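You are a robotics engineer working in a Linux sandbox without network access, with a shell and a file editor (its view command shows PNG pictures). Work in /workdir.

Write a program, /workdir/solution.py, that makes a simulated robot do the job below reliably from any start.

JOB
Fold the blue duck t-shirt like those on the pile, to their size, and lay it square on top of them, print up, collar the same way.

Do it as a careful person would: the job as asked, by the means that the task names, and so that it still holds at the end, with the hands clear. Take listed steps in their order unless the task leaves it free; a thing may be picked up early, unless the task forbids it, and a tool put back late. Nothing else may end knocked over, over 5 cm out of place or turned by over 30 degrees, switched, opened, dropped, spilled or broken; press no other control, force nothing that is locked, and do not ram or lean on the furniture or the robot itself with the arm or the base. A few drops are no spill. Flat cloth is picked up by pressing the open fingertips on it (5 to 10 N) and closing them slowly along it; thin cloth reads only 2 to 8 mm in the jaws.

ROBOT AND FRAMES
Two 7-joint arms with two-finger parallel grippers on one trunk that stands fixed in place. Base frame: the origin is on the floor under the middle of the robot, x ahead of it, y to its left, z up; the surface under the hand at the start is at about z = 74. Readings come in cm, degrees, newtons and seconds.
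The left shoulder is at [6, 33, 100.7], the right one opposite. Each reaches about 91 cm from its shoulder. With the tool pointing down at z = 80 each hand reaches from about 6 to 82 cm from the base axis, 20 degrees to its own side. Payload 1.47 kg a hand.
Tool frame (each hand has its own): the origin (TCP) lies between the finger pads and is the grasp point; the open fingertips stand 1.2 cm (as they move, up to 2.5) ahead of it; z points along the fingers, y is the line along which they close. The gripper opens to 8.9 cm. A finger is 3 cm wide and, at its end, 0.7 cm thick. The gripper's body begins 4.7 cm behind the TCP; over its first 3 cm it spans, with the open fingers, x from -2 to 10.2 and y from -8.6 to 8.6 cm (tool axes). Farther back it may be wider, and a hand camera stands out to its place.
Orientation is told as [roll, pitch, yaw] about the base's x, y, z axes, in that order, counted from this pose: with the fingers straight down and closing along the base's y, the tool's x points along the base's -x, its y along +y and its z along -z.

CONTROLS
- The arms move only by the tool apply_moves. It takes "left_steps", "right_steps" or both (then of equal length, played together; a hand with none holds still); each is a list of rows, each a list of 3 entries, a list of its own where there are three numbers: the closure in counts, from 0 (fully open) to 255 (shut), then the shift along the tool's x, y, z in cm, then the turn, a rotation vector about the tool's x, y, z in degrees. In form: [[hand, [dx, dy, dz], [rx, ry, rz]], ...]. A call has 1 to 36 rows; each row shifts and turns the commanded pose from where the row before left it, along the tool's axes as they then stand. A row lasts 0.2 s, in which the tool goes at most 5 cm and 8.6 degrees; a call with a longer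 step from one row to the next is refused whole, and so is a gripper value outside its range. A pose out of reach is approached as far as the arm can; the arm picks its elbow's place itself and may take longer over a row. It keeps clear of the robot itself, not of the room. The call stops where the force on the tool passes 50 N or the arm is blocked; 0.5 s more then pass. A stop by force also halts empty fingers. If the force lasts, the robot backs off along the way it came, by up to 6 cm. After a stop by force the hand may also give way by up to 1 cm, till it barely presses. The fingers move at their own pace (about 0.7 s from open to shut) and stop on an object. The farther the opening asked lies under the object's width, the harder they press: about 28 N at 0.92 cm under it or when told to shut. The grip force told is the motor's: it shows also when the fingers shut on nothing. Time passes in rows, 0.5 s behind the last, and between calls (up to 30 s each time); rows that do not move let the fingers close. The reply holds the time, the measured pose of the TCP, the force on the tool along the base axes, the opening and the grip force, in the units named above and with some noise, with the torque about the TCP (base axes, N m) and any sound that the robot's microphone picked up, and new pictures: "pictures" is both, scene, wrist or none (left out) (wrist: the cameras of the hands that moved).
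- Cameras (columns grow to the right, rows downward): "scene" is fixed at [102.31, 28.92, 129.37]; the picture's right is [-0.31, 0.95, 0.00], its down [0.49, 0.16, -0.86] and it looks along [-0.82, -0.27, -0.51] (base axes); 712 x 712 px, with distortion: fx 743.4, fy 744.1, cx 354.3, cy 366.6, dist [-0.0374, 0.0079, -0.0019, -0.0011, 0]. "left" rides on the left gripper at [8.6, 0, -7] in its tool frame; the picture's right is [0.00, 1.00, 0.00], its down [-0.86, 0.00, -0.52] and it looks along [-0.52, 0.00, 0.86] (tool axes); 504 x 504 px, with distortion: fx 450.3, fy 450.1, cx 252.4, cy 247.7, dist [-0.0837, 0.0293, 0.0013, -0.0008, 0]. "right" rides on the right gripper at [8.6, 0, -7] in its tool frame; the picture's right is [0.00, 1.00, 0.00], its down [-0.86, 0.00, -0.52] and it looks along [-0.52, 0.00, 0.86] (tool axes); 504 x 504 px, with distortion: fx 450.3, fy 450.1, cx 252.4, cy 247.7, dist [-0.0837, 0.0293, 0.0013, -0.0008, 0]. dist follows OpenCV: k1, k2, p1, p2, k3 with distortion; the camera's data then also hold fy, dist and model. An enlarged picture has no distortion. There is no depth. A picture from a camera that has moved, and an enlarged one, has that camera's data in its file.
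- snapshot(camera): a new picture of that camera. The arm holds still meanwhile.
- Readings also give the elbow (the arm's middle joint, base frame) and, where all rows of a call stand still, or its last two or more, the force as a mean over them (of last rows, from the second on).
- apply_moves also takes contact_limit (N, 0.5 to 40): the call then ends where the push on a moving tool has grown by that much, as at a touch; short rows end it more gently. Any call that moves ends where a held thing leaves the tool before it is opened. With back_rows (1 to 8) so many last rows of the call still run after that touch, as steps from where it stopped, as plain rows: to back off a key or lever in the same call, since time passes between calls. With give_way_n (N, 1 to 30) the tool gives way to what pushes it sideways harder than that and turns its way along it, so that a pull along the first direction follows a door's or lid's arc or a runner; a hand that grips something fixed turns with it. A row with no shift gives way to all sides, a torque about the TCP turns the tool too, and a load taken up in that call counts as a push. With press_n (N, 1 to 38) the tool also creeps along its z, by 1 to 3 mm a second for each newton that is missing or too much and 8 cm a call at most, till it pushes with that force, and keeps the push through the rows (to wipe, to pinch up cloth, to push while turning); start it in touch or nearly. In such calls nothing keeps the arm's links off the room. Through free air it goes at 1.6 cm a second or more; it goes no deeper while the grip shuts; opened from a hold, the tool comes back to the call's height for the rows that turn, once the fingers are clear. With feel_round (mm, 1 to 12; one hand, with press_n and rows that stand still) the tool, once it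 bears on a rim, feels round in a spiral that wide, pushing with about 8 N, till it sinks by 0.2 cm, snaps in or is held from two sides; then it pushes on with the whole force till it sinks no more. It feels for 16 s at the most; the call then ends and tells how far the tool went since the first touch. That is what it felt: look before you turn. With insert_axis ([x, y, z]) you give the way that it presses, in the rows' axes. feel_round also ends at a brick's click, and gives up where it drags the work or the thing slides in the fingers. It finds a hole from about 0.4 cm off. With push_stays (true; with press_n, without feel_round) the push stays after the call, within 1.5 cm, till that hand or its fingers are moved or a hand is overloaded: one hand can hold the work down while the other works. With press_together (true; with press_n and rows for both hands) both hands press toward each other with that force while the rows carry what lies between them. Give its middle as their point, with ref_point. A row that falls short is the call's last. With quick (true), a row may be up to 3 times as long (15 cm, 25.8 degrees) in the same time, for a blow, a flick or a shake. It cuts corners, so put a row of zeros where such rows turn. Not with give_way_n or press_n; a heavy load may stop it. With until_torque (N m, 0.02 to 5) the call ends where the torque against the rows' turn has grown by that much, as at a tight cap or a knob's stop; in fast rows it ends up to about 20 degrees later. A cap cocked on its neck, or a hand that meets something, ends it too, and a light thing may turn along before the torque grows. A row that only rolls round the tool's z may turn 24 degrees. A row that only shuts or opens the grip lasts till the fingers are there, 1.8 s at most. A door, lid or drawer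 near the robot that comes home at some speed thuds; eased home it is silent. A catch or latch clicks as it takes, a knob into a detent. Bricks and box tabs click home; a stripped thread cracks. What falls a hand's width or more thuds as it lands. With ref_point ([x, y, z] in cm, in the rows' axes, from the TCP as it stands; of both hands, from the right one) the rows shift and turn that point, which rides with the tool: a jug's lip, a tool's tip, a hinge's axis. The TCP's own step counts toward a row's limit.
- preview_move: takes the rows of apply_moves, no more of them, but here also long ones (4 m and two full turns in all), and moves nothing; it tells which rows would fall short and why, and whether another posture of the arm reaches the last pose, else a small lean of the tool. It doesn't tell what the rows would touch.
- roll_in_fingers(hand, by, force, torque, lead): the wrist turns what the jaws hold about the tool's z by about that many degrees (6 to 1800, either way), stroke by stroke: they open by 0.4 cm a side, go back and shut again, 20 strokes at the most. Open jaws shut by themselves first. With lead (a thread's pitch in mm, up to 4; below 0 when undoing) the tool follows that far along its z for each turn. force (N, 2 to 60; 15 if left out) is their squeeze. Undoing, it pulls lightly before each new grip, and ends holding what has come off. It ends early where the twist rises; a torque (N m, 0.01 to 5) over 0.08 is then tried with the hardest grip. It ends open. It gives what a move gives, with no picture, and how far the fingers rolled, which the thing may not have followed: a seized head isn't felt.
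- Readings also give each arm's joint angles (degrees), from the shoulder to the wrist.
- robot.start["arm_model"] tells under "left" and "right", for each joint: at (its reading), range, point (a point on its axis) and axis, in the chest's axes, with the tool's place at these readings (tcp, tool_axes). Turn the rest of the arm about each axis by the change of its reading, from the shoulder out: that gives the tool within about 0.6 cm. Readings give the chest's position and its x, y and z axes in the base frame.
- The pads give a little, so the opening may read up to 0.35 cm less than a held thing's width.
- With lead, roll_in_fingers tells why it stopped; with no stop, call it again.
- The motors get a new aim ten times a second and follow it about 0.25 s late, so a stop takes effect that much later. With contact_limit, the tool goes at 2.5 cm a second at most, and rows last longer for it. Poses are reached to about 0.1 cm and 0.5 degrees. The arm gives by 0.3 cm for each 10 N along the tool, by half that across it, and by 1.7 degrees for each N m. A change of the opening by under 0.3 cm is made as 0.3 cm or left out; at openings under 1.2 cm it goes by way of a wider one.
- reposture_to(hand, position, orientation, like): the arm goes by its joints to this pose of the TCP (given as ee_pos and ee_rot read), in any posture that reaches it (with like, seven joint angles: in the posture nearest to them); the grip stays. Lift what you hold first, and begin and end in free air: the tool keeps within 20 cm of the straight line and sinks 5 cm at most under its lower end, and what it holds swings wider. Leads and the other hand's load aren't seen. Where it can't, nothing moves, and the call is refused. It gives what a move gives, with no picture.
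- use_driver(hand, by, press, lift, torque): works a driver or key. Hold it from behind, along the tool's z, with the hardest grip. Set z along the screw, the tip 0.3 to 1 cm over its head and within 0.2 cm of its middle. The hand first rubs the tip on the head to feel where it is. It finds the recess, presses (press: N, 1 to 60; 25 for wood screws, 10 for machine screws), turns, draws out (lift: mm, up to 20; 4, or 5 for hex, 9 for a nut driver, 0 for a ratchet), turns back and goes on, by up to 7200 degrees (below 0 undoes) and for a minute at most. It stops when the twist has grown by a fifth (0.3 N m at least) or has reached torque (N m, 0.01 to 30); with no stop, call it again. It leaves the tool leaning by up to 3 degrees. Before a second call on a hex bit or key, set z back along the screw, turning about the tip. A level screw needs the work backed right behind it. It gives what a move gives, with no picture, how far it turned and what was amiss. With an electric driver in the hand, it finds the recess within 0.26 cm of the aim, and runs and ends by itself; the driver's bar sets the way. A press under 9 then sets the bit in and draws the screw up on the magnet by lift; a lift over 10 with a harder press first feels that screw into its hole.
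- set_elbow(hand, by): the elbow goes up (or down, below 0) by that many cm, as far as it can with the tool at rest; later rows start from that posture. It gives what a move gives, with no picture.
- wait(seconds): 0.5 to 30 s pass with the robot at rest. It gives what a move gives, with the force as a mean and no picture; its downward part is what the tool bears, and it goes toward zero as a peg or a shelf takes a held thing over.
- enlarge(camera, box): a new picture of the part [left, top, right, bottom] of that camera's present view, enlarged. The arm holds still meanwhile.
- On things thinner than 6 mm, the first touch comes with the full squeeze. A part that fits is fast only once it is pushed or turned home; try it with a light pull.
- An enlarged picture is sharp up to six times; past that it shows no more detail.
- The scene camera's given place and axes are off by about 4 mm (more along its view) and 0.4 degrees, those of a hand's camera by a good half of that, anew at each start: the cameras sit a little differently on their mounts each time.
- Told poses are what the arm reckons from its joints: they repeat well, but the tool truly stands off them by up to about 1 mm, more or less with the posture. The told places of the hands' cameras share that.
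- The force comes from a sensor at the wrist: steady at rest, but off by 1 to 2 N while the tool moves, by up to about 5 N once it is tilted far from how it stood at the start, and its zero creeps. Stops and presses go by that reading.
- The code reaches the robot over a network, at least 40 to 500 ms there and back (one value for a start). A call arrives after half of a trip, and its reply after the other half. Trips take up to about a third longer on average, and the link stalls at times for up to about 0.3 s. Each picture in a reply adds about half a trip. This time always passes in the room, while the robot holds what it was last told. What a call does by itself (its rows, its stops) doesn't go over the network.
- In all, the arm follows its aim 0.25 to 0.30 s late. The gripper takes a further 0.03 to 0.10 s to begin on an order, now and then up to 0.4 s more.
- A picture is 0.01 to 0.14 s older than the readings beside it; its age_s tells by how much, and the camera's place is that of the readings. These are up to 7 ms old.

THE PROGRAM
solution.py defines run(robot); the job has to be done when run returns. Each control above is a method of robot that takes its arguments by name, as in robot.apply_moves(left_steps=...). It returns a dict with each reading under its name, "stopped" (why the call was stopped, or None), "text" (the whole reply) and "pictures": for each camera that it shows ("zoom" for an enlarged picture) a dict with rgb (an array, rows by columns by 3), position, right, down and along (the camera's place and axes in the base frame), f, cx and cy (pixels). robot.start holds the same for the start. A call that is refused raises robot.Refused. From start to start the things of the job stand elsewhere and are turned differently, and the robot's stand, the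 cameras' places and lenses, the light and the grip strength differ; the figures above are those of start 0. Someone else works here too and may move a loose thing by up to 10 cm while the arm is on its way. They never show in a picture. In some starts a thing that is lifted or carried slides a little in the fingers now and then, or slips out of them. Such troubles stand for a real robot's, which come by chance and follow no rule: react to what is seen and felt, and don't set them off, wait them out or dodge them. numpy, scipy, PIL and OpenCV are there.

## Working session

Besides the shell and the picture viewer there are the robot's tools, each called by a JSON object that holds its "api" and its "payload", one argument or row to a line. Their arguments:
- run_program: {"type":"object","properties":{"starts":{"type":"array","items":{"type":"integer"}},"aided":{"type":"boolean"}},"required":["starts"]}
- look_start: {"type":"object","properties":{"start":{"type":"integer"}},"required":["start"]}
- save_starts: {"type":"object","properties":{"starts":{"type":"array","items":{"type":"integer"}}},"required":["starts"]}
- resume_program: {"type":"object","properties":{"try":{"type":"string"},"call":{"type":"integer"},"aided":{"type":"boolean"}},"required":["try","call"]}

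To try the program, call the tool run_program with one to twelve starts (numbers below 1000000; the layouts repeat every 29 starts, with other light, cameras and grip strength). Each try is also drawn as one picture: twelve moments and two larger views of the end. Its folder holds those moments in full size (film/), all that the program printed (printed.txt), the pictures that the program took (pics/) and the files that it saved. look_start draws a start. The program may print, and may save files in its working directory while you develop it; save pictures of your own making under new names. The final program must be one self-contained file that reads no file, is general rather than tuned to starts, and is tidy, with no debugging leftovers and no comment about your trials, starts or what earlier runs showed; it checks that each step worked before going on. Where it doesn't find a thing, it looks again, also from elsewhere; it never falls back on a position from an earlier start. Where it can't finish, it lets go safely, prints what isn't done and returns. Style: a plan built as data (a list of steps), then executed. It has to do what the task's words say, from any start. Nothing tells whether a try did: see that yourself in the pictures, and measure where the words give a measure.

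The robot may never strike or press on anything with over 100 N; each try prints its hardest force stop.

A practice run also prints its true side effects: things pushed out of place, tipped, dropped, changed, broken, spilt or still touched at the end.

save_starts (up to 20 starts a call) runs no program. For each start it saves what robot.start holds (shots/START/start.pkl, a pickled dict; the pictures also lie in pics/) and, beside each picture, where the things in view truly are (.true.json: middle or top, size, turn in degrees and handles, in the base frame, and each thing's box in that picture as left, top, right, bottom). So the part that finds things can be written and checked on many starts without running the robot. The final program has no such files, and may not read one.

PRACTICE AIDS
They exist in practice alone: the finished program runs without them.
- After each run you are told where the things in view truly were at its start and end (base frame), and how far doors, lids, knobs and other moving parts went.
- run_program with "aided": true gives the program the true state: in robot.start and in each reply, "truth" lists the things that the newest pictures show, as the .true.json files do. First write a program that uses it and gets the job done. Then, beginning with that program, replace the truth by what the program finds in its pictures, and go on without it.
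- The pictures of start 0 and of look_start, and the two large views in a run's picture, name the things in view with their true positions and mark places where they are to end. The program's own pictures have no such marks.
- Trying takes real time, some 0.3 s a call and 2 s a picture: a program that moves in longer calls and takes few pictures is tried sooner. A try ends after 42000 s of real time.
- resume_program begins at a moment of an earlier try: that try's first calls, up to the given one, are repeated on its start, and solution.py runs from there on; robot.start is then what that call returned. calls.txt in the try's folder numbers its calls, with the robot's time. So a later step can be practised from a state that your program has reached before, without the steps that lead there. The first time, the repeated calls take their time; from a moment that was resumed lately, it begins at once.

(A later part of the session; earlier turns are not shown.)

```bash
cd /workdir && sed -n 1,520p solution.py
```

```text
"""Fold the blue duck t-shirt and lay it square on the pile.

The tray is slid aside to make room. The shirt is passed from corner to corner until its neck
shows, laid flat by the shoulders, folded at the sides and in half, and carried to the pile.
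Then the tray goes back. Lengths are in cm, angles in degrees, places in the base frame.
"""
import re
from collections import namedtuple
from contextlib import suppress
from itertools import product

import cv2
import numpy as np
from scipy import ndimage
from scipy.spatial import KDTree
from scipy.spatial.transform import Rotation

HANDS = ('left', 'right')
OTHER = {'left': 'right', 'right': 'left'}
SIDE = {'left': 1, 'right': -1}
SHOULDER = {'left': np.array([6.0, 33.0, 100.7]), 'right': np.array([6.0, -33.0, 100.7])}
DOWN = np.diag([-1.0, 1.0, -1.0])   # the tool's axes with the fingers straight down
OPEN = 8.9                          # widest opening
TIP = 2.45                          # from the TCP to the shut fingertips
UPRIGHT = np.zeros(2)
PPC = 8                             # pixels per cm in views from above

TRAY_SIZE = np.array([25.0, 32.0])
TRAY_HEIGHT = 6.5
BODY_WIDTH, BODY_LENGTH, NECK_WIDTH = 31.5, 42.5, 10.5
PRINT_TO_COLLAR = np.array([14.4, 0.7])     # up the shirt, and to its left
TOLERANCE = 2.5


class Setback(Exception):
    """A step did not have the result that it should have."""


class DeadEnd(Setback):
    """A step cannot get any further from how the shirt lies."""


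# ---------------------------------------------------------------- plane geometry

def norm(v):
    return np.linalg.norm(v, axis=-1)


def unit(v):
    return np.asarray(v, float) / max(norm(v), 1e-9)


def heading(v):
    return np.degrees(np.arctan2(v[..., 1], v[..., 0]))


def towards(angle):
    return np.stack([np.cos(np.radians(angle)), np.sin(np.radians(angle))], -1)


def frame(angle):
    """Rows: the direction of that heading and the one to its left."""
    return towards(np.array([angle, angle + 90.0]))


def wrap(angle, period=360.0):
    return (angle + period / 2) % period - period / 2


def excess(value, limit):
    return np.maximum(value - limit, 0.0)


# ---------------------------------------------------------------- tool poses
# A pose is [x, y, z, yaw, lean x, lean y]. The fingers close across the yaw's heading; the lean
# points the way the fingertips do, and its length is their angle from straight down.

def axes_of(pose):
    pose = np.asarray(pose, float)
    zero = np.zeros(pose.shape[:-1])
    lean = Rotation.from_rotvec(np.stack([pose[..., 5], -pose[..., 4], zero], -1), degrees=True)
    yaw = Rotation.from_rotvec(np.stack([zero, zero, pose[..., 3]], -1), degrees=True)
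    return (lean * yaw).as_matrix() @ DOWN


def fingers(lean):
    """Direction of the fingers at a lean."""
    lean = np.radians(lean)
    angle = norm(lean)[..., None]
    return np.concatenate([lean * np.sinc(angle / np.pi), -np.cos(angle)], -1)


def outward(hand, point):
    return unit(np.asarray(point[:2]) - SHOULDER[hand][:2])


def radius(hand, point):
    return norm(np.asarray(point[:2]) - SHOULDER[hand][:2])


def easy_yaws(hand, point, yaw):
    """The two equivalent yaws that lie within the wrist's range, the more central one first."""
    middle = heading(outward(hand, point)) + 180 * SIDE[hand]
    turn = wrap(yaw - middle, 180)
    return middle + turn, middle + turn - np.copysign(180, turn)


def lean_to_reach(hand, tips, lean, way, most):
    """Adds to a lean, along a direction, until the wrist is within the arm's reach."""
    leans = lean + np.arange(0, most + 1, 2.0)[:, None] * way
    along = fingers(leans)
    wrist = tips - (24.7 + TIP) * along - SHOULDER[hand]
    ahead = (wrist * along).sum(1)
    span = np.hypot(ahead, norm(wrist - along * ahead[:, None]) - 7.6)
    return leans[np.argmin(excess(span, 61.5))]


def tips_at(hand, point, z, yaw=None, lean=UPRIGHT):
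    """Pose with the shut fingertips at a place, leaning outward as far as the reach asks."""
    tips = np.array([point[0], point[1], z])
    if yaw is None:
        yaw = heading(outward(hand, tips)) + 180 * SIDE[hand]
    lean = lean_to_reach(hand, tips, lean, outward(hand, tips), 80)
    return np.concatenate([tips - TIP * fingers(lean), [yaw], lean])


def view_pose(hand, point, z, target):
    """Pose with the TCP as near a place as it gets, and the hand's camera looking at a target."""
    out, farthest = outward(hand, point), 14 + np.sqrt(61 ** 2 - (z - 83.4) ** 2)
    point = SHOULDER[hand][:2] + out * np.clip(radius(hand, point), 38, farthest)
    pose = np.r_[point, z, heading(out) + 180 * SIDE[hand], out * 31]
    for _ in range(6):
        axes = axes_of(pose)
        miss = unit(target - pose[:3] - axes @ [8.6, 0, -7]) - axes @ [-0.52, 0, 0.86]
        pose[4:] += np.degrees(miss[:2])
    return pose


def touching(point, z, yaw, lean, opening):
    """Pose with the fingertips about a point and their lowest corner at a height."""
    pose = np.r_[point, 0.0, yaw, lean]
    axes = axes_of(pose)
    length = np.sqrt(5.5 ** 2 - (opening / 2 - 0.92) ** 2) - 3.0
    pose[:2] -= axes[:2, 2] * length
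    pose[2] = z + np.abs(axes[2]) @ [1.1, opening / 2 + 0.7, length]
    return pose


def hover(hand, pose, z):
    """A pose in free air over another one, drawn back toward the hand's own side."""
    back = outward(hand, pose) * np.clip(radius(hand, pose) - 45, 0, 12)
    return tips_at(hand, pose[:2] - back + [0, 5 * SIDE[hand]], z, pose[3])


def elbow_up(hand, pose):
    """Joint angles near which the arm stands upright in the plane through a pose."""
    bearing = heading(outward(hand, pose))
    roll = SIDE[hand] * (pose[3] - bearing) - 180
    return np.array([-SIDE[hand] * bearing, 0, 0, 110, 0, 55, roll])


def shifted(poses, across=UPRIGHT, up=0.0):
    return {hand: pose + np.r_[across, up, 0, 0, 0] for hand, pose in poses.items()}


# ---------------------------------------------------------------- the arms

# A straight move of the named hands: opening in cm (None keeps it), longest row, fewest rows.
Leg = namedtuple('Leg', 'poses opening step rows', defaults=(None, 4.8, 1))


class Chain:
    """Kinematics of one arm, for many postures at once."""

    def __init__(self, model, chest):
        self.zero, self.limits = np.radians(model['at']), np.radians(model['range'])
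        self.points = np.array(model['point']) + chest
        self.axes = np.array(model['axis']) / norm(model['axis'])[:, None]
        self.tcp = np.array(model['tcp']) + chest
        self.tool = Rotation.from_matrix(np.transpose(model['tool_axes'])).as_matrix()

    def forward(self, joints):
        turn, shift = np.tile(np.eye(3), (len(joints), 1, 1)), np.zeros((len(joints), 3))
        points, axes = [], []
        for point, axis, angle in zip(self.points, self.axes, (joints - self.zero).T):
            points.append(turn @ point + shift)
            axes.append(turn @ axis)
            turn = turn @ Rotation.from_rotvec(angle[:, None] * axis).as_matrix()
            shift = points[-1] - turn @ point
        return turn @ self.tcp + shift, turn @ self.tool, np.stack(points, 1), np.stack(axes, 1)

    def follow(self, joints, poses):
        """Least joint motion toward the poses; gives the joints, the miss and balls on the arm."""
        goal = axes_of(poses)
        for last in (False, False, True):
            tcp, tool, points, axes = self.forward(joints)
            twist = Rotation.from_matrix(goal @ tool.transpose(0, 2, 1)).as_rotvec()
            miss = np.concatenate([(poses[:, :3] - tcp) / 100, twist], 1)
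            if last:
                return joints, norm(miss) * 100, self.balls(tcp, tool, points, axes)
            rates = np.concatenate([np.cross(axes, tcp[:, None] - points) / 100, axes], 2)
            square = rates.transpose(0, 2, 1) @ rates + 1e-4 * np.eye(6)
            change = (rates @ np.linalg.solve(square, miss[..., None]))[..., 0]
            joints = np.clip(joints + np.clip(change, -0.5, 0.5), *self.limits.T)

    @staticmethod
    def balls(tcp, tool, points, axes):
        def on_tool(*offset):
            return tcp + tool @ np.array(offset)
        wrist = points[:, 4]
        way = np.sign(((wrist - points[:, 3]) * axes[:, 4]).sum(1))[:, None]
        crook = wrist - 22 * way * axes[:, 4]
        links = [(points[:, 0], points[:, 2], 5.5, 4), (points[:, 3], crook, 5.5, 2),
                 (crook, wrist, 4.8, 4), (on_tool(0, 0, -24.7), on_tool(0, 0, -9), 4.6, 4),
                 (on_tool(0, -4, -6), on_tool(0, 4, -6), 2.4, 2),
                 (on_tool(8.6, 0, -8), on_tool(5, 0, -10), 2.6, 2)]
        balls = [(a + (b - a) * t, size) for a, b, size, n in links for t in np.linspace(0, 1, n)]
        return np.stack([middle for middle, _ in balls], 1), np.array([size for _, size in balls])


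class Arms:
    """Moves both hands along legs, and tells beforehand how well a way suits the arms."""

    def __init__(self, robot):
        self.robot, self.reply = robot, robot.start
        chest = np.array(robot.start['chest position'])
        self.chains = {hand: Chain(robot.start['arm_model'][hand], chest) for hand in HANDS}
        self.aim = {hand: self.measured(hand) for hand in HANDS}
        self.opening = dict.fromkeys(HANDS, OPEN)

    def measured(self, hand, near_yaw=None):
        place = np.array(self.reply[hand + '_ee_pos'])
        turn = Rotation.from_euler('xyz', self.reply[hand + '_ee_rot'], degrees=True)
        along = turn.apply([0, 0, -1])
        lean = unit(along[:2]) * np.degrees(np.arccos(np.clip(-along[2], -1, 1)))
        level = Rotation.from_rotvec([-lean[1], lean[0], 0], degrees=True) * turn
        if near_yaw is None:
            last_joint = self.reply[hand + '_joint angles'][6]
            near_yaw = heading(outward(hand, place)) + SIDE[hand] * (last_joint + 175)
        return np.r_[place, near_yaw + wrap(heading(level.apply([1, 0, 0])) - near_yaw), lean]

    def track(self, legs):
        """Cuts legs into rows, each row given as a leg of its own."""
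        at, rows = dict(self.aim), []
        for leg in legs:
            turn = 7.5 if leg.step <= 5 else 18.0
            moves = {hand: pose - at[hand] for hand, pose in leg.poses.items()}
            need = [max(norm(d[:3]) / leg.step, norm(d[3:]) / turn) for d in moves.values()]
            count = int(np.ceil(max(leg.rows, *need) - 1e-6))
            rows += [Leg({hand: at[hand] + d * (i + 1) / count for hand, d in moves.items()},
                         leg.opening, leg.step) for i in range(count)]
            at.update(leg.poses)
        return rows

    def go(self, legs, **options):
        """Plays the legs. Where a row falls short, the rest goes on from where the hands are."""
        rows, shortfalls = self.track(legs), 0
        while rows:
            part, rows = rows[:36], rows[36:]
            steps = {hand: [] for hand in HANDS if any(hand in row.poses for row in part)}
            openings = []
            for row in part:
                if row.opening is not None:
                    self.opening.update(dict.fromkeys(row.poses, row.opening))
                openings.append(dict(self.opening))
                for hand in steps:
                    a, b = self.aim[hand], row.poses.get(hand, self.aim[hand])
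                    back = axes_of(a).T
                    turn = Rotation.from_matrix(back @ axes_of(b)).as_rotvec(degrees=True)
                    steps[hand].append([int(round(255 * (1 - self.opening[hand] / OPEN))),
                                        (back @ (b[:3] - a[:3])).tolist(), turn.tolist()])
                    self.aim[hand] = b
            quick = {'quick': True} if any(row.step > 5 for row in part) else {}
            self.reply = self.robot.apply_moves(
                **{hand + '_steps': steps[hand] for hand in steps}, **quick, **options)
            stopped = self.reply['stopped']
            cut = (re.search(r'row (\d+)', stopped or '')
                   or re.search(r'out of reach.*?row (\d+)', self.reply['text']))
            if cut or stopped:
                done = min(int(cut.group(1)), len(part)) if cut else 0
                self.opening = openings[done - 1]
                for hand in steps:
                    near = part[done - 1].poses.get(hand, self.aim[hand])[3] if cut else None
                    self.aim[hand] = self.measured(hand, near)
                if stopped:
                    if 'contact_limit' in options:
                        return
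                    raise Setback(stopped)
                shortfalls += 1
                if shortfalls > 4:
                    raise Setback('a move was out of reach')
                rows = self.track(part[done:] + rows)


    def settle(self, poses):
        """Brings the hands to poses in free air with the elbows up, whichever can go first."""
        waiting, refusals = list(poses), 0
        while waiting and refusals < 2:
            hand = waiting.pop(0)
            turn = Rotation.from_matrix(axes_of(poses[hand]) @ DOWN).as_euler('xyz', degrees=True)
            try:
                self.reply = self.robot.reposture_to(
                    hand=hand, position=poses[hand][:3].tolist(), orientation=turn.tolist(),
                    like=elbow_up(hand, poses[hand]).tolist())
                self.aim[hand] = self.measured(hand)
            except self.robot.Refused:
                refusals += 1
                waiting.append(hand)
        if waiting:
            self.go([Leg({hand: poses[hand] for hand in waiting})])

    def holding(self):
        return [hand for hand in HANDS
                if self.opening[hand] == 0 and self.reply[hand + '_opening'] > 0.12]

    def check_hold(self, hands):
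        if set(hands) - set(self.holding()):
            raise Setback('the fingers hold nothing')

    def slackened(self, legs):
        """The legs with the hands nearer together, if they pull hard on the cloth between them."""
        across = unit(self.aim['right'][:2] - self.aim['left'][:2])
        left, right = (self.reply[hand + '_wrist_force'][:2] @ across for hand in HANDS)
        pull = min(left, -right)
        if pull < 12:
            return legs
        give = np.r_[across * min(pull / 15, 2.5), 0, 0, 0, 0]
        return [leg._replace(poses={hand: pose + SIDE[hand] * give
                                    for hand, pose in leg.poses.items()})
                for leg in [Leg(dict(self.aim))] + legs]

    def picture(self, camera):
        return self.robot.snapshot(camera=camera)['pictures'][camera]

    def strain(self, ways, floor):
        """How near each way takes the arms to their limits; its first leg is where they settle."""
        joints, at, worst = {}, {}, 0.0
        for hand, chain in self.chains.items():
            at[hand] = np.array([way[0].poses.get(hand, self.aim[hand]) for way in ways])
            joints[hand] = np.radians([elbow_up(hand, pose) for pose in at[hand]])
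            for _ in range(3):
                joints[hand] = chain.follow(joints[hand], at[hand])[0]
        for legs in zip(*ways):
            moves = {hand: np.array([leg.poses.get(hand, a) for leg, a in zip(legs, at[hand])])
                     - at[hand] for hand in HANDS}
            parts = int(1 + max(max(norm(d[:, :3]).max() / 5, norm(d[:, 3:]).max() / 12)
                                for d in moves.values()))
            for _ in range(parts):
                faults, balls = [], {}
                for hand, chain in self.chains.items():
                    at[hand] = at[hand] + moves[hand] / parts
                    before = joints[hand]
                    joints[hand], miss, balls[hand] = chain.follow(before, at[hand])
                    middles, sizes = balls[hand]
                    room = np.minimum(joints[hand] - chain.limits[:, 0],
                                      chain.limits[:, 1] - joints[hand]).min(1)
                    post = middles[:, 9:] - SHOULDER[hand]
                    post[..., 2] = excess(post[..., 2], 0)
                    faults += [6 * excess(miss, 0.8), excess(14, np.degrees(room)) / 2,
                               excess(32, np.degrees(joints[hand][:, 3])) / 3,
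                               excess(np.degrees(abs(joints[hand] - before)).max(1), 18) / 5,
                               excess(5, np.degrees(joints[hand][:, 5])) / 10,
                               3 * excess(floor(middles) + 1 + sizes, middles[..., 2]).max(1),
                               2 * excess(10, (norm(post) - sizes[9:]).min(1))]
                (a, a_size), (b, b_size) = balls.values()
                gap = (norm(a[:, :, None] - b[:, None]) - a_size[:, None] - b_size).min((1, 2))
                worst = np.maximum(worst, faults + [excess(6, gap) + 4 * excess(2.5, gap)])
        return worst.sum(0)

    def choose(self, options, build, floor):
        """Rehearses the cheapest options (cost, arguments of build...) and gives the best one."""
        options = sorted(options, key=lambda option: option[0])
        best_cost, best = np.inf, None
        for first in range(0, min(len(options), 720), 120):
            batch = options[first:first + 120]
            if batch[0][0] > best_cost - 3:
                break
            ways = [sum(build(*option[1:]), []) for option in batch]
            costs = self.strain(ways, floor) + [option[0] for option in batch]
            if costs.min() < best_cost:
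                best_cost, best = costs.min(), batch[costs.argmin()]
        if best is None or best_cost - best[0] > 30:
            raise DeadEnd('the arms cannot reach that')
        return best[1:]


# ---------------------------------------------------------------- pictures

def project(picture, points):
    offset = points - picture['position']
    depth = offset @ picture['along']
    x, y = (offset @ picture[axis] / np.maximum(depth, 1e-3) for axis in ('right', 'down'))
    r2 = x * x + y * y
    k1, k2, p1, p2, k3 = picture.get('dist', np.zeros(5))
    gain = 1 + r2 * (k1 + r2 * (k2 + r2 * k3))
    u = picture['f'] * (x * gain + 2 * p1 * x * y + p2 * (r2 + 2 * x * x)) + picture['cx']
    v = picture.get('fy', picture['f']) * (y * gain + p1 * (r2 + 2 * y * y) + 2 * p2 * x * y)
    return np.where((depth < 1) | (r2 > 1.2), -1e4, u), v + picture['cy']


def colours(picture):
    """Masks of the colours that matter, judged against the wood's colour in that picture."""
    r, g, b = np.moveaxis(cv2.GaussianBlur(picture['rgb'], (0, 0), 0.7) + 1.0, -1, 0)
    # Bright light makes wood and print both paler and more yellow; the gold stays about the same.
    gold = (g - b) / np.maximum(r - b, 1) - 0.8 * b / g
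    brown = (r > g) & (b < 0.75 * r) & (b < 0.88 * g) & (r > 50)
    usual, cool = np.median([gold[brown], (b / r)[brown]], 1) if brown.mean() > 0.02 else (0, 0.54)
    golden = (gold > usual + 0.21) & (r > 0.98 * g) & (r > 50)
    glare = (r > 225) & (gold > usual) & (b < 0.88 * g)
    return {'wood': (b / r < 0.5 * (cool + 0.88)) & (r > g) & (r > 30) | glare,
            'blue': (b - r > 0.22 * b + 4) & (b > 0.9 * g),
            'green': (g > 1.08 * r) & (g > 1.2 * b) & (g > 30),
            'yellow': ndimage.binary_opening(golden & (b < 0.74 * g), iterations=2),
            'pale': golden & glare,
            'warm': r > b + 12}


class TopView:
    """The colour masks of a hand camera's picture, laid out on a level square about a middle."""

    def __init__(self, picture, middle, half, z):
        self.corner = np.asarray(middle, float) - half
        steps = np.arange(2 * half * PPC) / PPC
        x, y = np.meshgrid(*(self.corner[:, None] + steps), indexing='ij')
        u, v = np.float32(project(picture, np.stack([x, y, np.full_like(x, z)], -1)))
        rows, columns = picture['rgb'].shape[:2]
        own_fingers = (v > 0.6 * rows) & (abs(u - columns / 2) > 0.29 * columns)
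        self.seen = (u > 1) & (u < columns - 2) & (v > 1) & (v < rows - 2) & ~own_fingers
        self.masks = {name: cv2.remap(np.float32(mask), u, v, cv2.INTER_LINEAR) * self.seen
                      for name, mask in colours(picture).items()}

    def places(self, mask):
        return self.corner + np.argwhere(mask) / PPC

    def sample(self, image, places):
        index = np.round((places - self.corner) * PPC).astype(int)
        index = np.clip(index, 0, len(image) - 1)
        return image[index[..., 0], index[..., 1]]

    def garment(self, colour):
        """Layers: all of the garment, what is seen, its ground colour, its print, warm colours.

        Glare on the print looks like glare on wood, so it counts only between the ground colour."""
        plain = self.masks[colour]
        near = ndimage.distance_transform_edt(plain < 0.5) < 4 * PPC
        between = ndimage.distance_transform_edt(ndimage.binary_fill_holes(near)) > 4 * PPC
        duck = np.maximum(self.masks['yellow'], self.masks['pale'] * between)
        return np.stack([np.maximum(plain, duck), self.seen, plain, duck, self.masks['warm']])


def largest(mask):
    labels, count = ndimage.label(mask)
    return labels == 1 + np.argmax(np.bincount(labels.ravel())[1:]) if count else mask


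# The outline runs anticlockwise in steps of STRIDE; duck holds the places where the print shows.
Cloth = namedtuple('Cloth', 'outline middle area duck whole')
STRIDE = 0.25


def find_cloth(pictures, middle, z, colour='blue', half=44):
    """The garment of that colour as one or two pictures show it from above, or None."""
    views = [TopView(picture, middle, half, z) for picture in pictures]
    layers = [view.garment(colour) for view in views]
    if len(layers) == 2:
        a, b = (layer[:, ::2, ::2] for layer in layers)

        def misfit(shift):
            cloth, seen = np.roll(b[:2], shift, (1, 2))
            return (abs(a[0] - cloth) * a[1] * seen).sum() + norm(shift)
        shift = np.array(min(product(range(-4, 5), repeat=2), key=misfit))
        layers = [np.roll(layers[0], -shift, (1, 2)), np.roll(layers[1], shift, (1, 2))]
    cloth, seen, plain, yellow, warm = np.sum(layers, 0)
    mask = cv2.GaussianBlur(cloth / np.maximum(seen, 1), (0, 0), 1.0) > 0.5
    mask = ndimage.binary_closing(mask, iterations=PPC // 2)
    labels, count = ndimage.label(mask)
    weights = ndimage.sum(plain / np.maximum(seen, 1), labels, range(1, count + 1))
    if count == 0 or weights.max() < 25 * PPC ** 2:
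        return None
    mask = ndimage.binary_fill_holes(labels == 1 + np.argmax(weights))
    contours = cv2.findContours(np.uint8(mask), cv2.RETR_EXTERNAL, cv2.CHAIN_APPROX_NONE)[0]
    points = views[0].corner + max(contours, key=len)[:, 0, ::-1] / PPC
    if cv2.contourArea(np.float32(points), True) < 0:
        points = points[::-1]
    points = ndimage.gaussian_filter1d(points, 1.2, axis=0, mode='wrap')
    along = np.r_[0, np.cumsum(norm(np.diff(points, axis=0)))]
    marks = np.arange(0, along[-1], STRIDE)
    outline = np.stack([np.interp(marks, along, axis) for axis in points.T], 1)
    hidden = ndimage.binary_dilation(seen == 0, iterations=3, border_value=1)
    bleached = ndimage.binary_opening(mask & (warm > 0.5 * seen) & (plain < 0.5), iterations=6)
    duck = mask & (yellow > 0.5 * seen) | bleached
    return Cloth(outline, views[0].places(mask).mean(0), mask.sum() / PPC ** 2,
                 views[0].places(duck), not (mask & hidden).any())


def find_height(pictures, middle, z, colour):
    """How high a garment's print lies, from two pictures of it; z is a first guess."""
    ducks = [find_cloth([picture], middle, z, colour).duck.mean(0) for picture in pictures]
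    slopes = [(picture['position'][:2] - duck) / (picture['position'][2] - z)
              for picture, duck in zip(pictures, ducks)]
    parallax = slopes[0] - slopes[1]
    return z + (ducks[1] - ducks[0]) @ parallax / (parallax @ parallax)


def find_edges(pictures, inside, z):
    """The table's front edge (x) and left edge (y), going out from a place on it."""
    views = [TopView(picture, inside, 50, z) for picture in pictures]
    wood = sum(view.masks['wood'] for view in views) / np.maximum(sum(v.seen for v in views), 1)
    top = largest(ndimage.binary_opening(wood > 0.5, iterations=4))
    rows, columns = (top.sum(axis) > 25 * PPC for axis in (1, 0))
    if not (rows.any() and columns.any()):
        raise Setback('the table is not in view')
    front = np.median(top.argmax(0)[columns])
    left = len(top) - 1 - np.median(top[:, ::-1].argmax(1)[rows])
    return views[0].corner + np.array([front, left]) / PPC


def find_tray(pictures, near, rim):
    """The tray's middle and the heading of its right wall's normal, from the rim's outer edge."""
    views = [TopView(picture, near, 42, rim) for picture in pictures]
```

```bash
cd /workdir && sed -n 520,1000p solution.py
```

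```text
    views = [TopView(picture, near, 42, rim) for picture in pictures]
    normals = np.repeat(towards(np.arange(4) * 90.0), 12, 0)
    run = np.tile(np.linspace(-0.85, 0.85, 12), 4)[:, None]
    edge = (normals + run * normals[:, ::-1]) * TRAY_SIZE / 2
    best = np.r_[near, -90.0]
    for reach, spacing, swing, tick, band in ((14, 1.0, 90, 4, 1.0), (1.2, 0.2, 4, 0.5, 0.4)):
        offsets = np.arange(-reach, reach + 0.01, spacing)
        middles = best[:2] + np.array(list(product(offsets, offsets)))
        woods = [cv2.GaussianBlur(view.masks['wood'], (0, 0), band * PPC / 2) for view in views]
        fits = []
        for angle in best[2] + np.arange(-swing, swing, tick):
            points, out = middles[:, None] + edge @ frame(angle), normals @ frame(angle)
            score = 0.0
            for view, wood, picture in zip(views, woods, pictures):
                # A wall that faces the camera hides the wood beside its rim.
                clear = ((points - picture['position'][:2]) * out).sum(-1) > -1
                clear &= view.sample(view.seen, points - out * band)
                outer, inner = (view.sample(wood, points + out * way) for way in (band, -band))
                score = score + ((outer - inner) * clear).mean(1)
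            fits.append((score.max(), *middles[score.argmax()], angle))
        score, *best = max(fits)
        best = np.array(best)
    if score < 0.15 * len(views):
        raise Setback('the tray is not in view')
    return np.r_[best[:2], wrap(best[2] + 90, 180) - 90]


# ---------------------------------------------------------------- reading an outline

# heading points from the body to the collar; ends are the outline's indices of the two corners.
Neck = namedtuple('Neck', 'misfit middle heading ends')
# bulge is how far anything sticks out of the rectangle, fill the share of it that is covered.
Box = namedtuple('Box', 'middle heading length width bulge fill')


def find_neck(cloth):
    """The best notch between two sharp corners, with a sloping shoulder on either side."""
    points = cloth.outline
    count = len(points)
    turn = wrap(heading(np.roll(points, -4, 0) - points) - heading(points - np.roll(points, 4, 0)))
    corners = np.flatnonzero((turn > 25) & (turn == ndimage.maximum_filter1d(turn, 7, mode='wrap')))
    best = Neck(np.inf, None, None, None)
    for i, j in product(corners, corners):
        run, chord = (j - i) % count, norm(points[j] - points[i])
        if run * STRIDE > 17 or not 7 < chord < 13:
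            continue
        middle, angle = (points[i] + points[j]) / 2, heading(points[j] - points[i]) - 90
        up, across = frame(angle) @ (points[(i + np.arange(-32, run + 33)) % count] - middle).T
        shape = np.clip(1 - (2 * across[32:-32] / chord) ** 2, 0, 1) ** 0.8
        depth = -(up[32:-32] @ shape) / (shape @ shape)
        misfit = ((np.std(up[32:-32] + depth * shape) / 0.3) ** 2
                  + ((chord - NECK_WIDTH) / 1.5) ** 2
                  + (excess(1.2, depth) / 0.3) ** 2 + (excess(depth, 2.4) / 0.8) ** 2
                  + (excess(60, turn[[i, j]]) ** 2).sum() / 25 ** 2)
        for part, way in ((slice(24, None, -1), -1), (slice(-25, None), 1)):
            line = np.stack([across[part] * way, -up[part]], 1)
            slope = heading(line[-1] - line[0])
            misfit += min((excess(abs(slope - 27), 10) / 12) ** 2
                          + (np.std(line @ towards(slope + 90)) / 0.35) ** 2
                          + (excess(abs(line[0, 1] - 1.3), 0.6) / 0.5) ** 2, 5)
        if misfit < best.misfit:
            best = Neck(misfit, middle, angle, (i, j))
    return best


def neck_by_print(cloth, pattern):
    """Where the neck lies, going by the print; pattern is that of a shirt heading along x."""
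    middle = cloth.duck.mean(0)
    duck = KDTree(cloth.duck - middle)
    angle = min(range(0, 360, 3), key=lambda turn: duck.query(pattern @ frame(turn))[0].mean())
    middle = middle + PRINT_TO_COLLAR @ frame(angle)
    corners = middle + np.outer([-0.5, 0.5], NECK_WIDTH * frame(angle)[1])
    gaps, ends = KDTree(cloth.outline).query(corners)
    return Neck(gaps @ gaps, middle, angle, tuple(ends))


def cuts(points, stations):
    """Where an outline crosses given values of its first coordinate: lowest and highest second."""
    near = abs(points[:, 0] - np.asarray(stations)[:, None]) < 0.4
    low = np.where(near, points[:, 1], np.inf).min(1)
    high = np.where(near, points[:, 1], -np.inf).max(1)
    return np.where(near.any(1), [low, high], 0.0)


def find_box(cloth, about):
    """The rectangle along a folded garment's sides, with its heading near a given one."""
    steps = np.roll(cloth.outline, -6, 0) - np.roll(cloth.outline, 6, 0)
    angle = about
    for window in (35, 15, 8):
        off = wrap(heading(steps) - angle, 90)
        angle += np.mean(off[abs(off) < window]) if (abs(off) < window).any() else 0
    points = cloth.outline @ frame(angle).T
    first, last = points.min(0), points.max(0)
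    stations = first + np.linspace(0.15, 0.85, 15)[:, None] * (last - first)
    right, left = np.median(cuts(points, stations[:, 0]), 1)
    low = np.array([np.median(cuts(points[:, ::-1], stations[:, 1])[0]), right])
    high = np.array([np.percentile(points[:, 0], 99), left])
    return Box((low + high) / 2 @ frame(angle), angle, *(high - low),
               max(*(last - high), *(low - first)), cloth.area / np.prod(high - low))


def find_hem(cloth, neck, front, tuck):
    """The hem's right and left corner if the shirt's body lies flat, else None.

    What hangs over the table's front edge is left out of the measure. The body may be narrower
    than it should by the width of a tuck.
    """
    def on_table(up, across):
        places = neck.middle + np.stack(np.broadcast_arrays(up, across), -1) @ frame(angle)
        return places[..., 0] > front + 1
    angle, down, half = neck.heading, -np.array([27.0, 30, 33, 36]), BODY_WIDTH / 2
    for _ in range(3):
        points = (cloth.outline - neck.middle) @ frame(angle).T
        sides = cuts(points, down)
        known = on_table(down, sides)
        if not known.any():
            return None
        middles = (sides + [[half], [-half]])[known]
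        angle -= np.degrees(np.arctan2(middles.mean(), -down.mean()))
    across = middles.mean() + np.array([-12, -8, -4, 0, 4, 8, 12])
    ends = cuts(points[:, ::-1], across)[0]
    hem = on_table(ends, across)
    if hem.sum() < 3:
        return None
    line = np.polyfit(across[hem], ends[hem], 1)
    if (abs(np.polyval(line, across) - ends)[hem].max() > 1.5 or abs(line[0]) > 0.3
            or abs(ends[hem].min() + BODY_LENGTH) > 3 or abs(wrap(angle - neck.heading)) > 22
            or abs(middles - middles.mean()).max() > tuck / 2):
        return None
    corners = middles.mean() + np.array([-half, half])
    return neck.middle + np.stack([np.polyval(line, corners), corners], 1) @ frame(angle)


def find_tip(points, way):
    """The outline's farthest point in a direction, and the direction from there into the cloth."""
    tip = points[np.argmax(points @ way)]
    return tip, unit(unit(points[norm(points - tip) < 5].mean(0) - tip) - 0.3 * way)


# ---------------------------------------------------------------- handling cloth

# Where the open fingertips are set down, and how far they draw along while they shut.
Spot = namedtuple('Spot', 'point yaw lean draw', defaults=(UPRIGHT, np.zeros(2)))
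# A place of the fingertips while laying: cm along the way (the last is about 0), cm over the
# ground, degrees that the fingers trail, the longest row, and degrees that the collar's end lags.
Station = namedtuple('Station', 'along height trail step lag', defaults=(0, 4.8, 0))

LAY_FLAT = [Station(-42, 38.5), Station(-11, 9, 15, 5.5), Station(0, 1.5, 25, 4.6)]
# The far side goes down on the way out; the way back lays the middle over it.
LAY_SIDES = [Station(3.2, 35), Station(-15.8, 15, lag=1.5), Station(-22.8, 8, 0, 3.5, 1.5),
             Station(-22.8, 8, lag=1.5), Station(-18.8, 12, lag=1.5), Station(-13.8, 13.5, lag=1.5),
             Station(-2.8, 4.5, 16), Station(0, 1.3, 20, 2.5)]
LAY_HALF = [Station(-19, 21), Station(-3, 4, 12), Station(0, 1.6, 15, 2.5)]
LAY_PACKET = [Station(-17.4, 26), Station(-17.4, 20), Station(-13.4, 15.5, 4, 3),
              Station(-3.4, 4.5, 20, 3), Station(0, 1.3, 24, 2.5)]
# The folded shirt comes off the ground from its fold toward its collar, without sliding.
PEEL = [Station(7, 6, 14, 3), Station(16, 23, 0, 3)]
# The opened fingers brush on along the ground, which lays the pinched ridge flat.
SWEEP = [Station(0.3, 0.1), Station(1.2, 0.3), Station(4.5, 0.3, 0, 2), Station(5.5, 8)]


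def pinch(spots, z, opening):
    """Legs that come from free air, set the open fingers on the cloth and shut them along it."""
    def at(part):
        return {hand: touching(spot.point + spot.draw * part / 5, z + 0.11 * (part % 2),
                               spot.yaw, leans[hand], opening * (1 - part / 5))
                for hand, spot in spots.items()}
    leans = {}
    for hand, spot in spots.items():
        # Only a lean along the fingers' width keeps both of them on the cloth.
        share = towards(spot.yaw) @ outward(hand, spot.point)
        leans[hand] = lean_to_reach(hand, np.r_[spot.point, z + 3], spot.lean,
                                    towards(spot.yaw) * np.sign(share), 50 * abs(share))
    down = at(0)
    return [Leg({hand: hover(hand, pose, z + 20) for hand, pose in down.items()}),
            Leg(shifted(down, up=5), opening), Leg(shifted(down, up=1), step=4), Leg(down, rows=2),
            *[Leg(at(part), opening * (1 - part / 5)) for part in range(1, 6)]]


class Hold:
    """How the hands stand to the cloth they hold: a place, yaw and lean each, in its own frame."""

    def __init__(self, **grips):
        self.grips = grips

    def at(self, middle, angle, z, lean=UPRIGHT):
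        axes, poses = frame(angle), {}
        for hand, (offset, yaw, own_lean) in self.grips.items():
            tips, wanted = np.r_[middle + offset @ axes, z], own_lean @ axes + lean
            if len(self.grips) == 1:
                # Cloth that hangs from one hand stays straight only under a forward lean.
                most = 70 * (axes[0] @ outward(hand, tips)) - wanted @ axes[0]
                wanted = lean_to_reach(hand, tips, wanted, axes[0], max(most, 0))
            poses[hand] = tips_at(hand, tips, z, angle + yaw, wanted)
        return poses

    def lift(self, start, angle, ground, end, end_angle, z, step=8):
        """Legs that raise the cloth and take it to where it is to hang."""
        return [Leg(self.at(start + (end - start) * done, angle + (end_angle - angle) * done,
                            ground + (z - ground) * risen), step=step if done else 4.8)
                for done, risen in ((0, 0.35), (0.15, 0.8), (0.4, 1), (0.7, 1), (1, 1))]

    def lay(self, end, angle, way, ground, stations):
        """Legs that lower the hanging cloth along a way, let it go and rise into free air."""
        last = stations[-1]
        brush = [Station(s.along, s.height + last.height, last.trail, s.step) for s in SWEEP]
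        side = way @ frame(angle)[1]
        legs = [Leg(self.at(end + way * s.along, angle - side * s.lag, ground + s.height,
                            -way * s.trail), 3.0 if i >= len(stations) else None, s.step)
                for i, s in enumerate(stations + brush)][1:]
        clear = {hand: hover(hand, pose, ground + 20) for hand, pose in legs[-1].poses.items()}
        return legs + [Leg(clear)]

    def carry(self, start, angle, ground, end, end_angle, way, end_ground, stations, step=8):
        hang, z = end + way * stations[0].along, end_ground + stations[0].height
        return (self.lift(start, angle, ground, hang, end_angle, z, step),
                self.lay(end, end_angle, way, end_ground, stations))


def stretch(hand, points):
    """How far places lie outside the ring in which a hand works well on the table."""
    distance = norm(points - SHOULDER[hand][:2])
    return excess(distance, 66) + excess(40, distance)


def pinch_cost(hand, points, yaw):
    """What speaks against pinching at places; a hand reaches farthest along its fingers' width."""
    offsets = points - SHOULDER[hand][:2]
    farthest = 68 + 15 * abs(offsets @ towards(yaw)) / norm(offsets)
    return 0.3 * stretch(hand, points) + 3 * excess(norm(offsets), farthest)


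def wrist_turn(hand, points, yaw):
    """How far from the middle of its range the wrist stands at a yaw."""
    return wrap(yaw - heading(points - SHOULDER[hand][:2]) - 180)


def easy_yaw(hand, start, yaw, end, turn):
    """A yaw or its opposite, whichever leaves the wrist most room before and after a turn."""
    return easy_yaws(hand, (start + end) / 2, yaw + turn / 2)[0] - turn / 2


# ---------------------------------------------------------------- the job

class Job:
    """The steps of the job and their checks."""

    CREASE = 8.2    # from the shirt's middle line to a side fold
    BITE = 2.1      # how much of the folded shirt goes between the fingers

    def __init__(self, robot):
        self.arms = Arms(robot)
        self.table = 74.0
        self.front = self.left = None       # the table's edges
        self.tray = self.tray_home = None   # x, y and heading
        self.pile = self.pile_top = self.pattern = None
        self.place = self.heading = None    # where the shirt should be, and its collar's heading
        self.shirt = self.neck = self.hem = self.box = None
        self.spreads = 0                    # since the shirt was last shaken out

    # -- the room to work in

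    @property
    def right(self):
        return self.tray[1] + TRAY_SIZE[0] / 2

    def floor(self, points):
        return self.table + TRAY_HEIGHT * (points[..., 1] < self.right + 3)

    def on_pile(self, place):
        return norm(place - self.pile.middle) < 14

    def in_tray(self, place):
        return norm(place - self.tray[:2]) < 14

    def ground(self, place):
        return self.pile_top if self.on_pile(place) else self.table

    def overhang(self, points):
        """For each place: how far it lies over the front edge, and beyond the room's sides."""
        return (excess(self.front + 1, points[..., 0]),
                excess(points[..., 1], self.left - 1) + excess(self.right + 3, points[..., 1]))

    def grid(self, near, far, spacing=4):
        """Places on the free part of the table."""
        return np.array(list(product(np.arange(self.front + near, self.front + far, spacing),
                                     np.arange(self.right + 10, self.left - 8, spacing))))

    def rest(self, hand):
        return {hand: tips_at(hand, [36, 42 * SIDE[hand]], self.table + 36)}

    # -- looking

    def pictures(self, place, height, back=6):
        """Pictures of a place from above, by each hand that is near enough."""
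        hands = HANDS if place[1] > -40 else ['right']
        poses = self.rest('left')
        for hand in hands:
            point = place + [-back, 15 * SIDE[hand] * (len(hands) - 1)]
            poses[hand] = view_pose(hand, point, self.table + height, np.r_[place, self.table])
        self.arms.settle(poses)
        self.arms.go([Leg(poses, OPEN)])
        return [self.arms.picture(hand) for hand in hands]

    def look(self, height, thickness, back=6):
        """Finds the shirt; where it is not wholly in view, looks again, then elsewhere."""
        places = [self.place, np.array([self.front + 25, self.left - 35]), self.tray[:2],
                  self.pile.middle]
        for again in range(6):
            pictures = self.pictures(places[0], max(height, 58) if again else height, back)
            self.shirt = find_cloth(pictures, places[0], self.ground(places[0]) + thickness)
            if self.shirt is None:
                places = places[1:] + places[:1]
                continue
            self.place = places[0] = self.shirt.middle
            if self.on_pile(self.place):
                self.follow_pile(pictures[-1])
            if self.shirt.whole or again:
                return
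        raise Setback('the shirt is not in view')

    def survey(self):
        """Finds the table's edges, the tray with the shirt, and the pile."""
        for y in (0, -25, 20):
            middle = np.array([52.0, y])
            poses = {hand: view_pose(hand, middle + [-10, 19 * SIDE[hand]], self.table + 61,
                                     np.r_[middle + [0, 15 * SIDE[hand]], self.table])
                     for hand in HANDS}
            self.arms.settle(poses)
            pictures = [self.arms.picture(hand) for hand in HANDS]
            shirt = find_cloth(pictures, middle, self.table + 4)
            if shirt is not None:
                break
        else:
            raise Setback('the shirt is not in view')
        self.place = shirt.middle
        self.tray = find_tray(pictures, shirt.middle, self.table + TRAY_HEIGHT)
        self.front, self.left = find_edges(pictures, shirt.middle, self.table)
        for offset in (-80, -55, -105):
            if self.find_pile(shirt.middle + [0, offset]):
                return
        raise Setback('the pile is not in view')

    def find_pile(self, near):
        """Measures the top shirt of the pile; its print lies toward the fold, off the collar."""
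        z, pictures = self.table + 4, []
        for offset, height in (([-5, 15], 54), ([0, 16], 36), ([-12, -8], 36)):
            self.arms.settle({'right': view_pose('right', near + offset, self.table + height,
                                                 np.r_[near, z])})
            pictures.append(self.arms.picture('right'))
            top = find_cloth(pictures[-1:], near, z, 'green')
            if top is None or len(top.duck) < 25 * PPC ** 2:
                return False
            near = top.middle
        z = find_height(pictures[1:], near, z, 'green')
        top = find_cloth(pictures[1:], near, z, 'green')
        self.pile = find_box(top, heading(top.middle - top.duck.mean(0)))
        self.pattern = (top.duck - top.duck.mean(0))[::20] @ frame(self.pile.heading).T
        self.pile_top = z + 0.45    # the rim of a folded shirt is higher than its print
        return top.whole

    def follow_pile(self, picture):
        """Notices a covered pile that was moved, by its top shirt showing outside its place."""
        pile, axes = self.pile, frame(self.pile.heading)
        view = TopView(picture, pile.middle, 24, self.pile_top)
        green = view.places(ndimage.binary_opening(view.masks['green'] > 0.5, iterations=PPC // 2))
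        offsets, half = (green - pile.middle) @ axes.T, np.array([pile.length, pile.width]) / 2
        shift = excess(offsets.max(0, initial=0), half) - excess(-offsets.min(0, initial=0), half)
        if abs(shift).max() > 1.8:
            self.pile = pile._replace(middle=pile.middle + shift @ axes)

    # -- the tray

    def slide_tray(self, goal):
        """Takes the tray by its right wall and slides it; gives the place that it came from."""
        arms, rim = self.arms, self.table + TRAY_HEIGHT

        def grip(tray, yaw):
            wall = tray[:2] + towards(tray[2]) * (TRAY_SIZE[0] / 2 - 0.2)
            return {'right': np.r_[wall, rim - 0.8, yaw, UPRIGHT]}
        for _ in range(3):
            pictures = self.pictures(self.tray[:2], 56)
            self.tray = find_tray(pictures, self.tray[:2], rim)
            start = grip(self.tray, self.tray[2] - 90)
            arms.settle({**self.rest('left'), 'right': hover('right', start['right'], rim + 16)})
            arms.go([Leg(shifted(start, up=5), 4.8)])
            arms.go([Leg(start)], contact_limit=8)
            if not arms.reply['stopped']:
                arms.go([Leg(start, 0.0)])
            if arms.holding() and norm(arms.reply['right_wrist_force'][:2]) < 15:
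                break
            arms.go([Leg({'right': arms.aim['right']}, 4.8), Leg(shifted(start, up=16))])
        else:
            raise Setback('the fingers did not get the wall of the tray')
        origin, end = self.tray, grip(goal, goal[2] - 90)
        arms.go([Leg(shifted(start, up=0.3)), Leg(shifted(end, up=0.3)), Leg(end), Leg(end, 4.8),
                 Leg(shifted(end, up=8)), Leg({'right': hover('right', end['right'], rim + 16)})])
        self.tray = find_tray(self.pictures(goal[:2], 48), goal[:2], rim)
        return origin

    def park_tray(self):
        goal = np.array([max(min(self.tray[0], 57), self.front + 16),
                         max(self.pile.middle[1] + 31, -60), -90])
        origin = self.slide_tray(goal)
        if self.tray_home is None:
            self.tray_home = origin
        self.place = self.tray[:2]
        if norm(self.tray[:2] - goal[:2]) > 4:
            raise Setback('the tray did not come along')

    def return_tray(self):
        self.slide_tray(self.tray_home)
        if (norm(self.tray[:2] - self.tray_home[:2]) > 2.5
                or abs(wrap(self.tray[2] - self.tray_home[2], 180)) > 10):
            raise Setback('the tray is not back in its place')

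    # -- from a heap to a flat shirt

    def corner(self, way):
        """A hand and a spot at a corner of the shirt that stands out in a direction."""
        outline, middle = self.shirt.outline, self.shirt.middle
        blocked = (excess(outline[:, 1], self.left - 1) + excess(self.front + 1, outline[:, 0])
                   + excess(TRAY_SIZE[0] / 2 + 7, abs(outline[:, 1] - self.tray[1])))
        costs = 5 * blocked - outline @ way - 0.4 * norm(outline - middle)
        costs = np.array([costs + 3 * excess(abs(norm(outline - SHOULDER[hand][:2]) - 56), 21)
                          - SIDE[hand] * (0.1 * outline[:, 1] - 1.5) for hand in HANDS])
        hand, index = np.unravel_index(costs.argmin(), costs.shape)
        hand, near = HANDS[hand], outline[norm(outline - outline[index]) < 8]
        tip, inward = find_tip(near, unit(outline[index] - middle))
        yaw = heading(inward) if radius(hand, tip) < 66 else heading(outward(hand, tip))
        return hand, Spot(tip + 2.8 * inward, easy_yaws(hand, tip, yaw)[0])

    def grab(self, way):
        """Takes a heap in the tray by its middle, else the shirt by a corner; gives the hand."""
        arms = self.arms
        for depth in (4.8, 2.5, 0.6):
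            self.look(46, 6 if self.in_tray(self.place) else 0.6)
            if self.in_tray(self.place):
                hand, z = 'right', self.table + depth
                spot = Spot(self.place, easy_yaws(hand, self.place, 0)[0])
            else:
                (hand, spot), z = self.corner(way), self.ground(self.place) + 0.1
            legs = pinch({hand: spot}, z, 6.5)
            arms.settle({**self.rest(OTHER[hand]), **legs[0].poses})
            arms.go(legs[1:4] + [Leg(legs[3].poses, 0.0)] if self.in_tray(self.place) else legs[1:])
            if arms.holding():
                return hand
            arms.go([legs[1], legs[0]])
        raise Setback('the fingers did not get the shirt')

    def lay_rope(self, hand):
        """Hangs the shirt from one hand and lowers it stretched out toward that hand's side.

        Gives a picture of it by the other hand."""
        arms, other, side = self.arms, OTHER[hand], SIDE[hand]
        x = np.clip(self.front + 22, 48, 56)
        end = (max(self.right + 10, -32) if hand == 'right'
               else np.clip(self.right + 50, 22, self.left + 3))
        start = end - side * 46
        here = arms.aim[hand]
        yaw = side * np.clip(side * here[3], 180, 250)  # its camera is off the other hand's way
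        point = here[:2] + np.clip([x - 3, start] - here[:2], -6, 6)
        point -= outward(hand, point) * excess(radius(hand, point), 66)
        wait = {other: tips_at(other, [36, side * min(side * start - 32, -42)], self.table + 40)}
        view = view_pose(other, np.array([x - 8, start - 3 * side]), self.table + 46,
                         np.array([x, start + 14 * side, self.table]))
        arms.go([Leg({hand: tips_at(hand, point, self.table + 44, yaw), **wait}, step=9),
                 Leg({hand: tips_at(hand, [x - 3, start], self.table + 53, yaw)}, step=8),
                 Leg({other: wait[other]}, OPEN, rows=4)])
        arms.check_hold([hand])
        self.place = np.array([x, (start + end) / 2])
        arms.go([Leg({hand: tips_at(hand, [x, end], self.table + 14, yaw), other: view}, step=8)],
                pictures='wrist')
        arms.check_hold([hand])
        return arms.reply['pictures'][other]

    def take_tip(self, hand, picture):
        """Pinches the end of the rope that lies farthest from the other hand, if there is room."""
        arms, way = self.arms, np.array([0, SIDE[hand]])
        view = arms.aim[hand]
        for depth in (2.6, 3.6):
```

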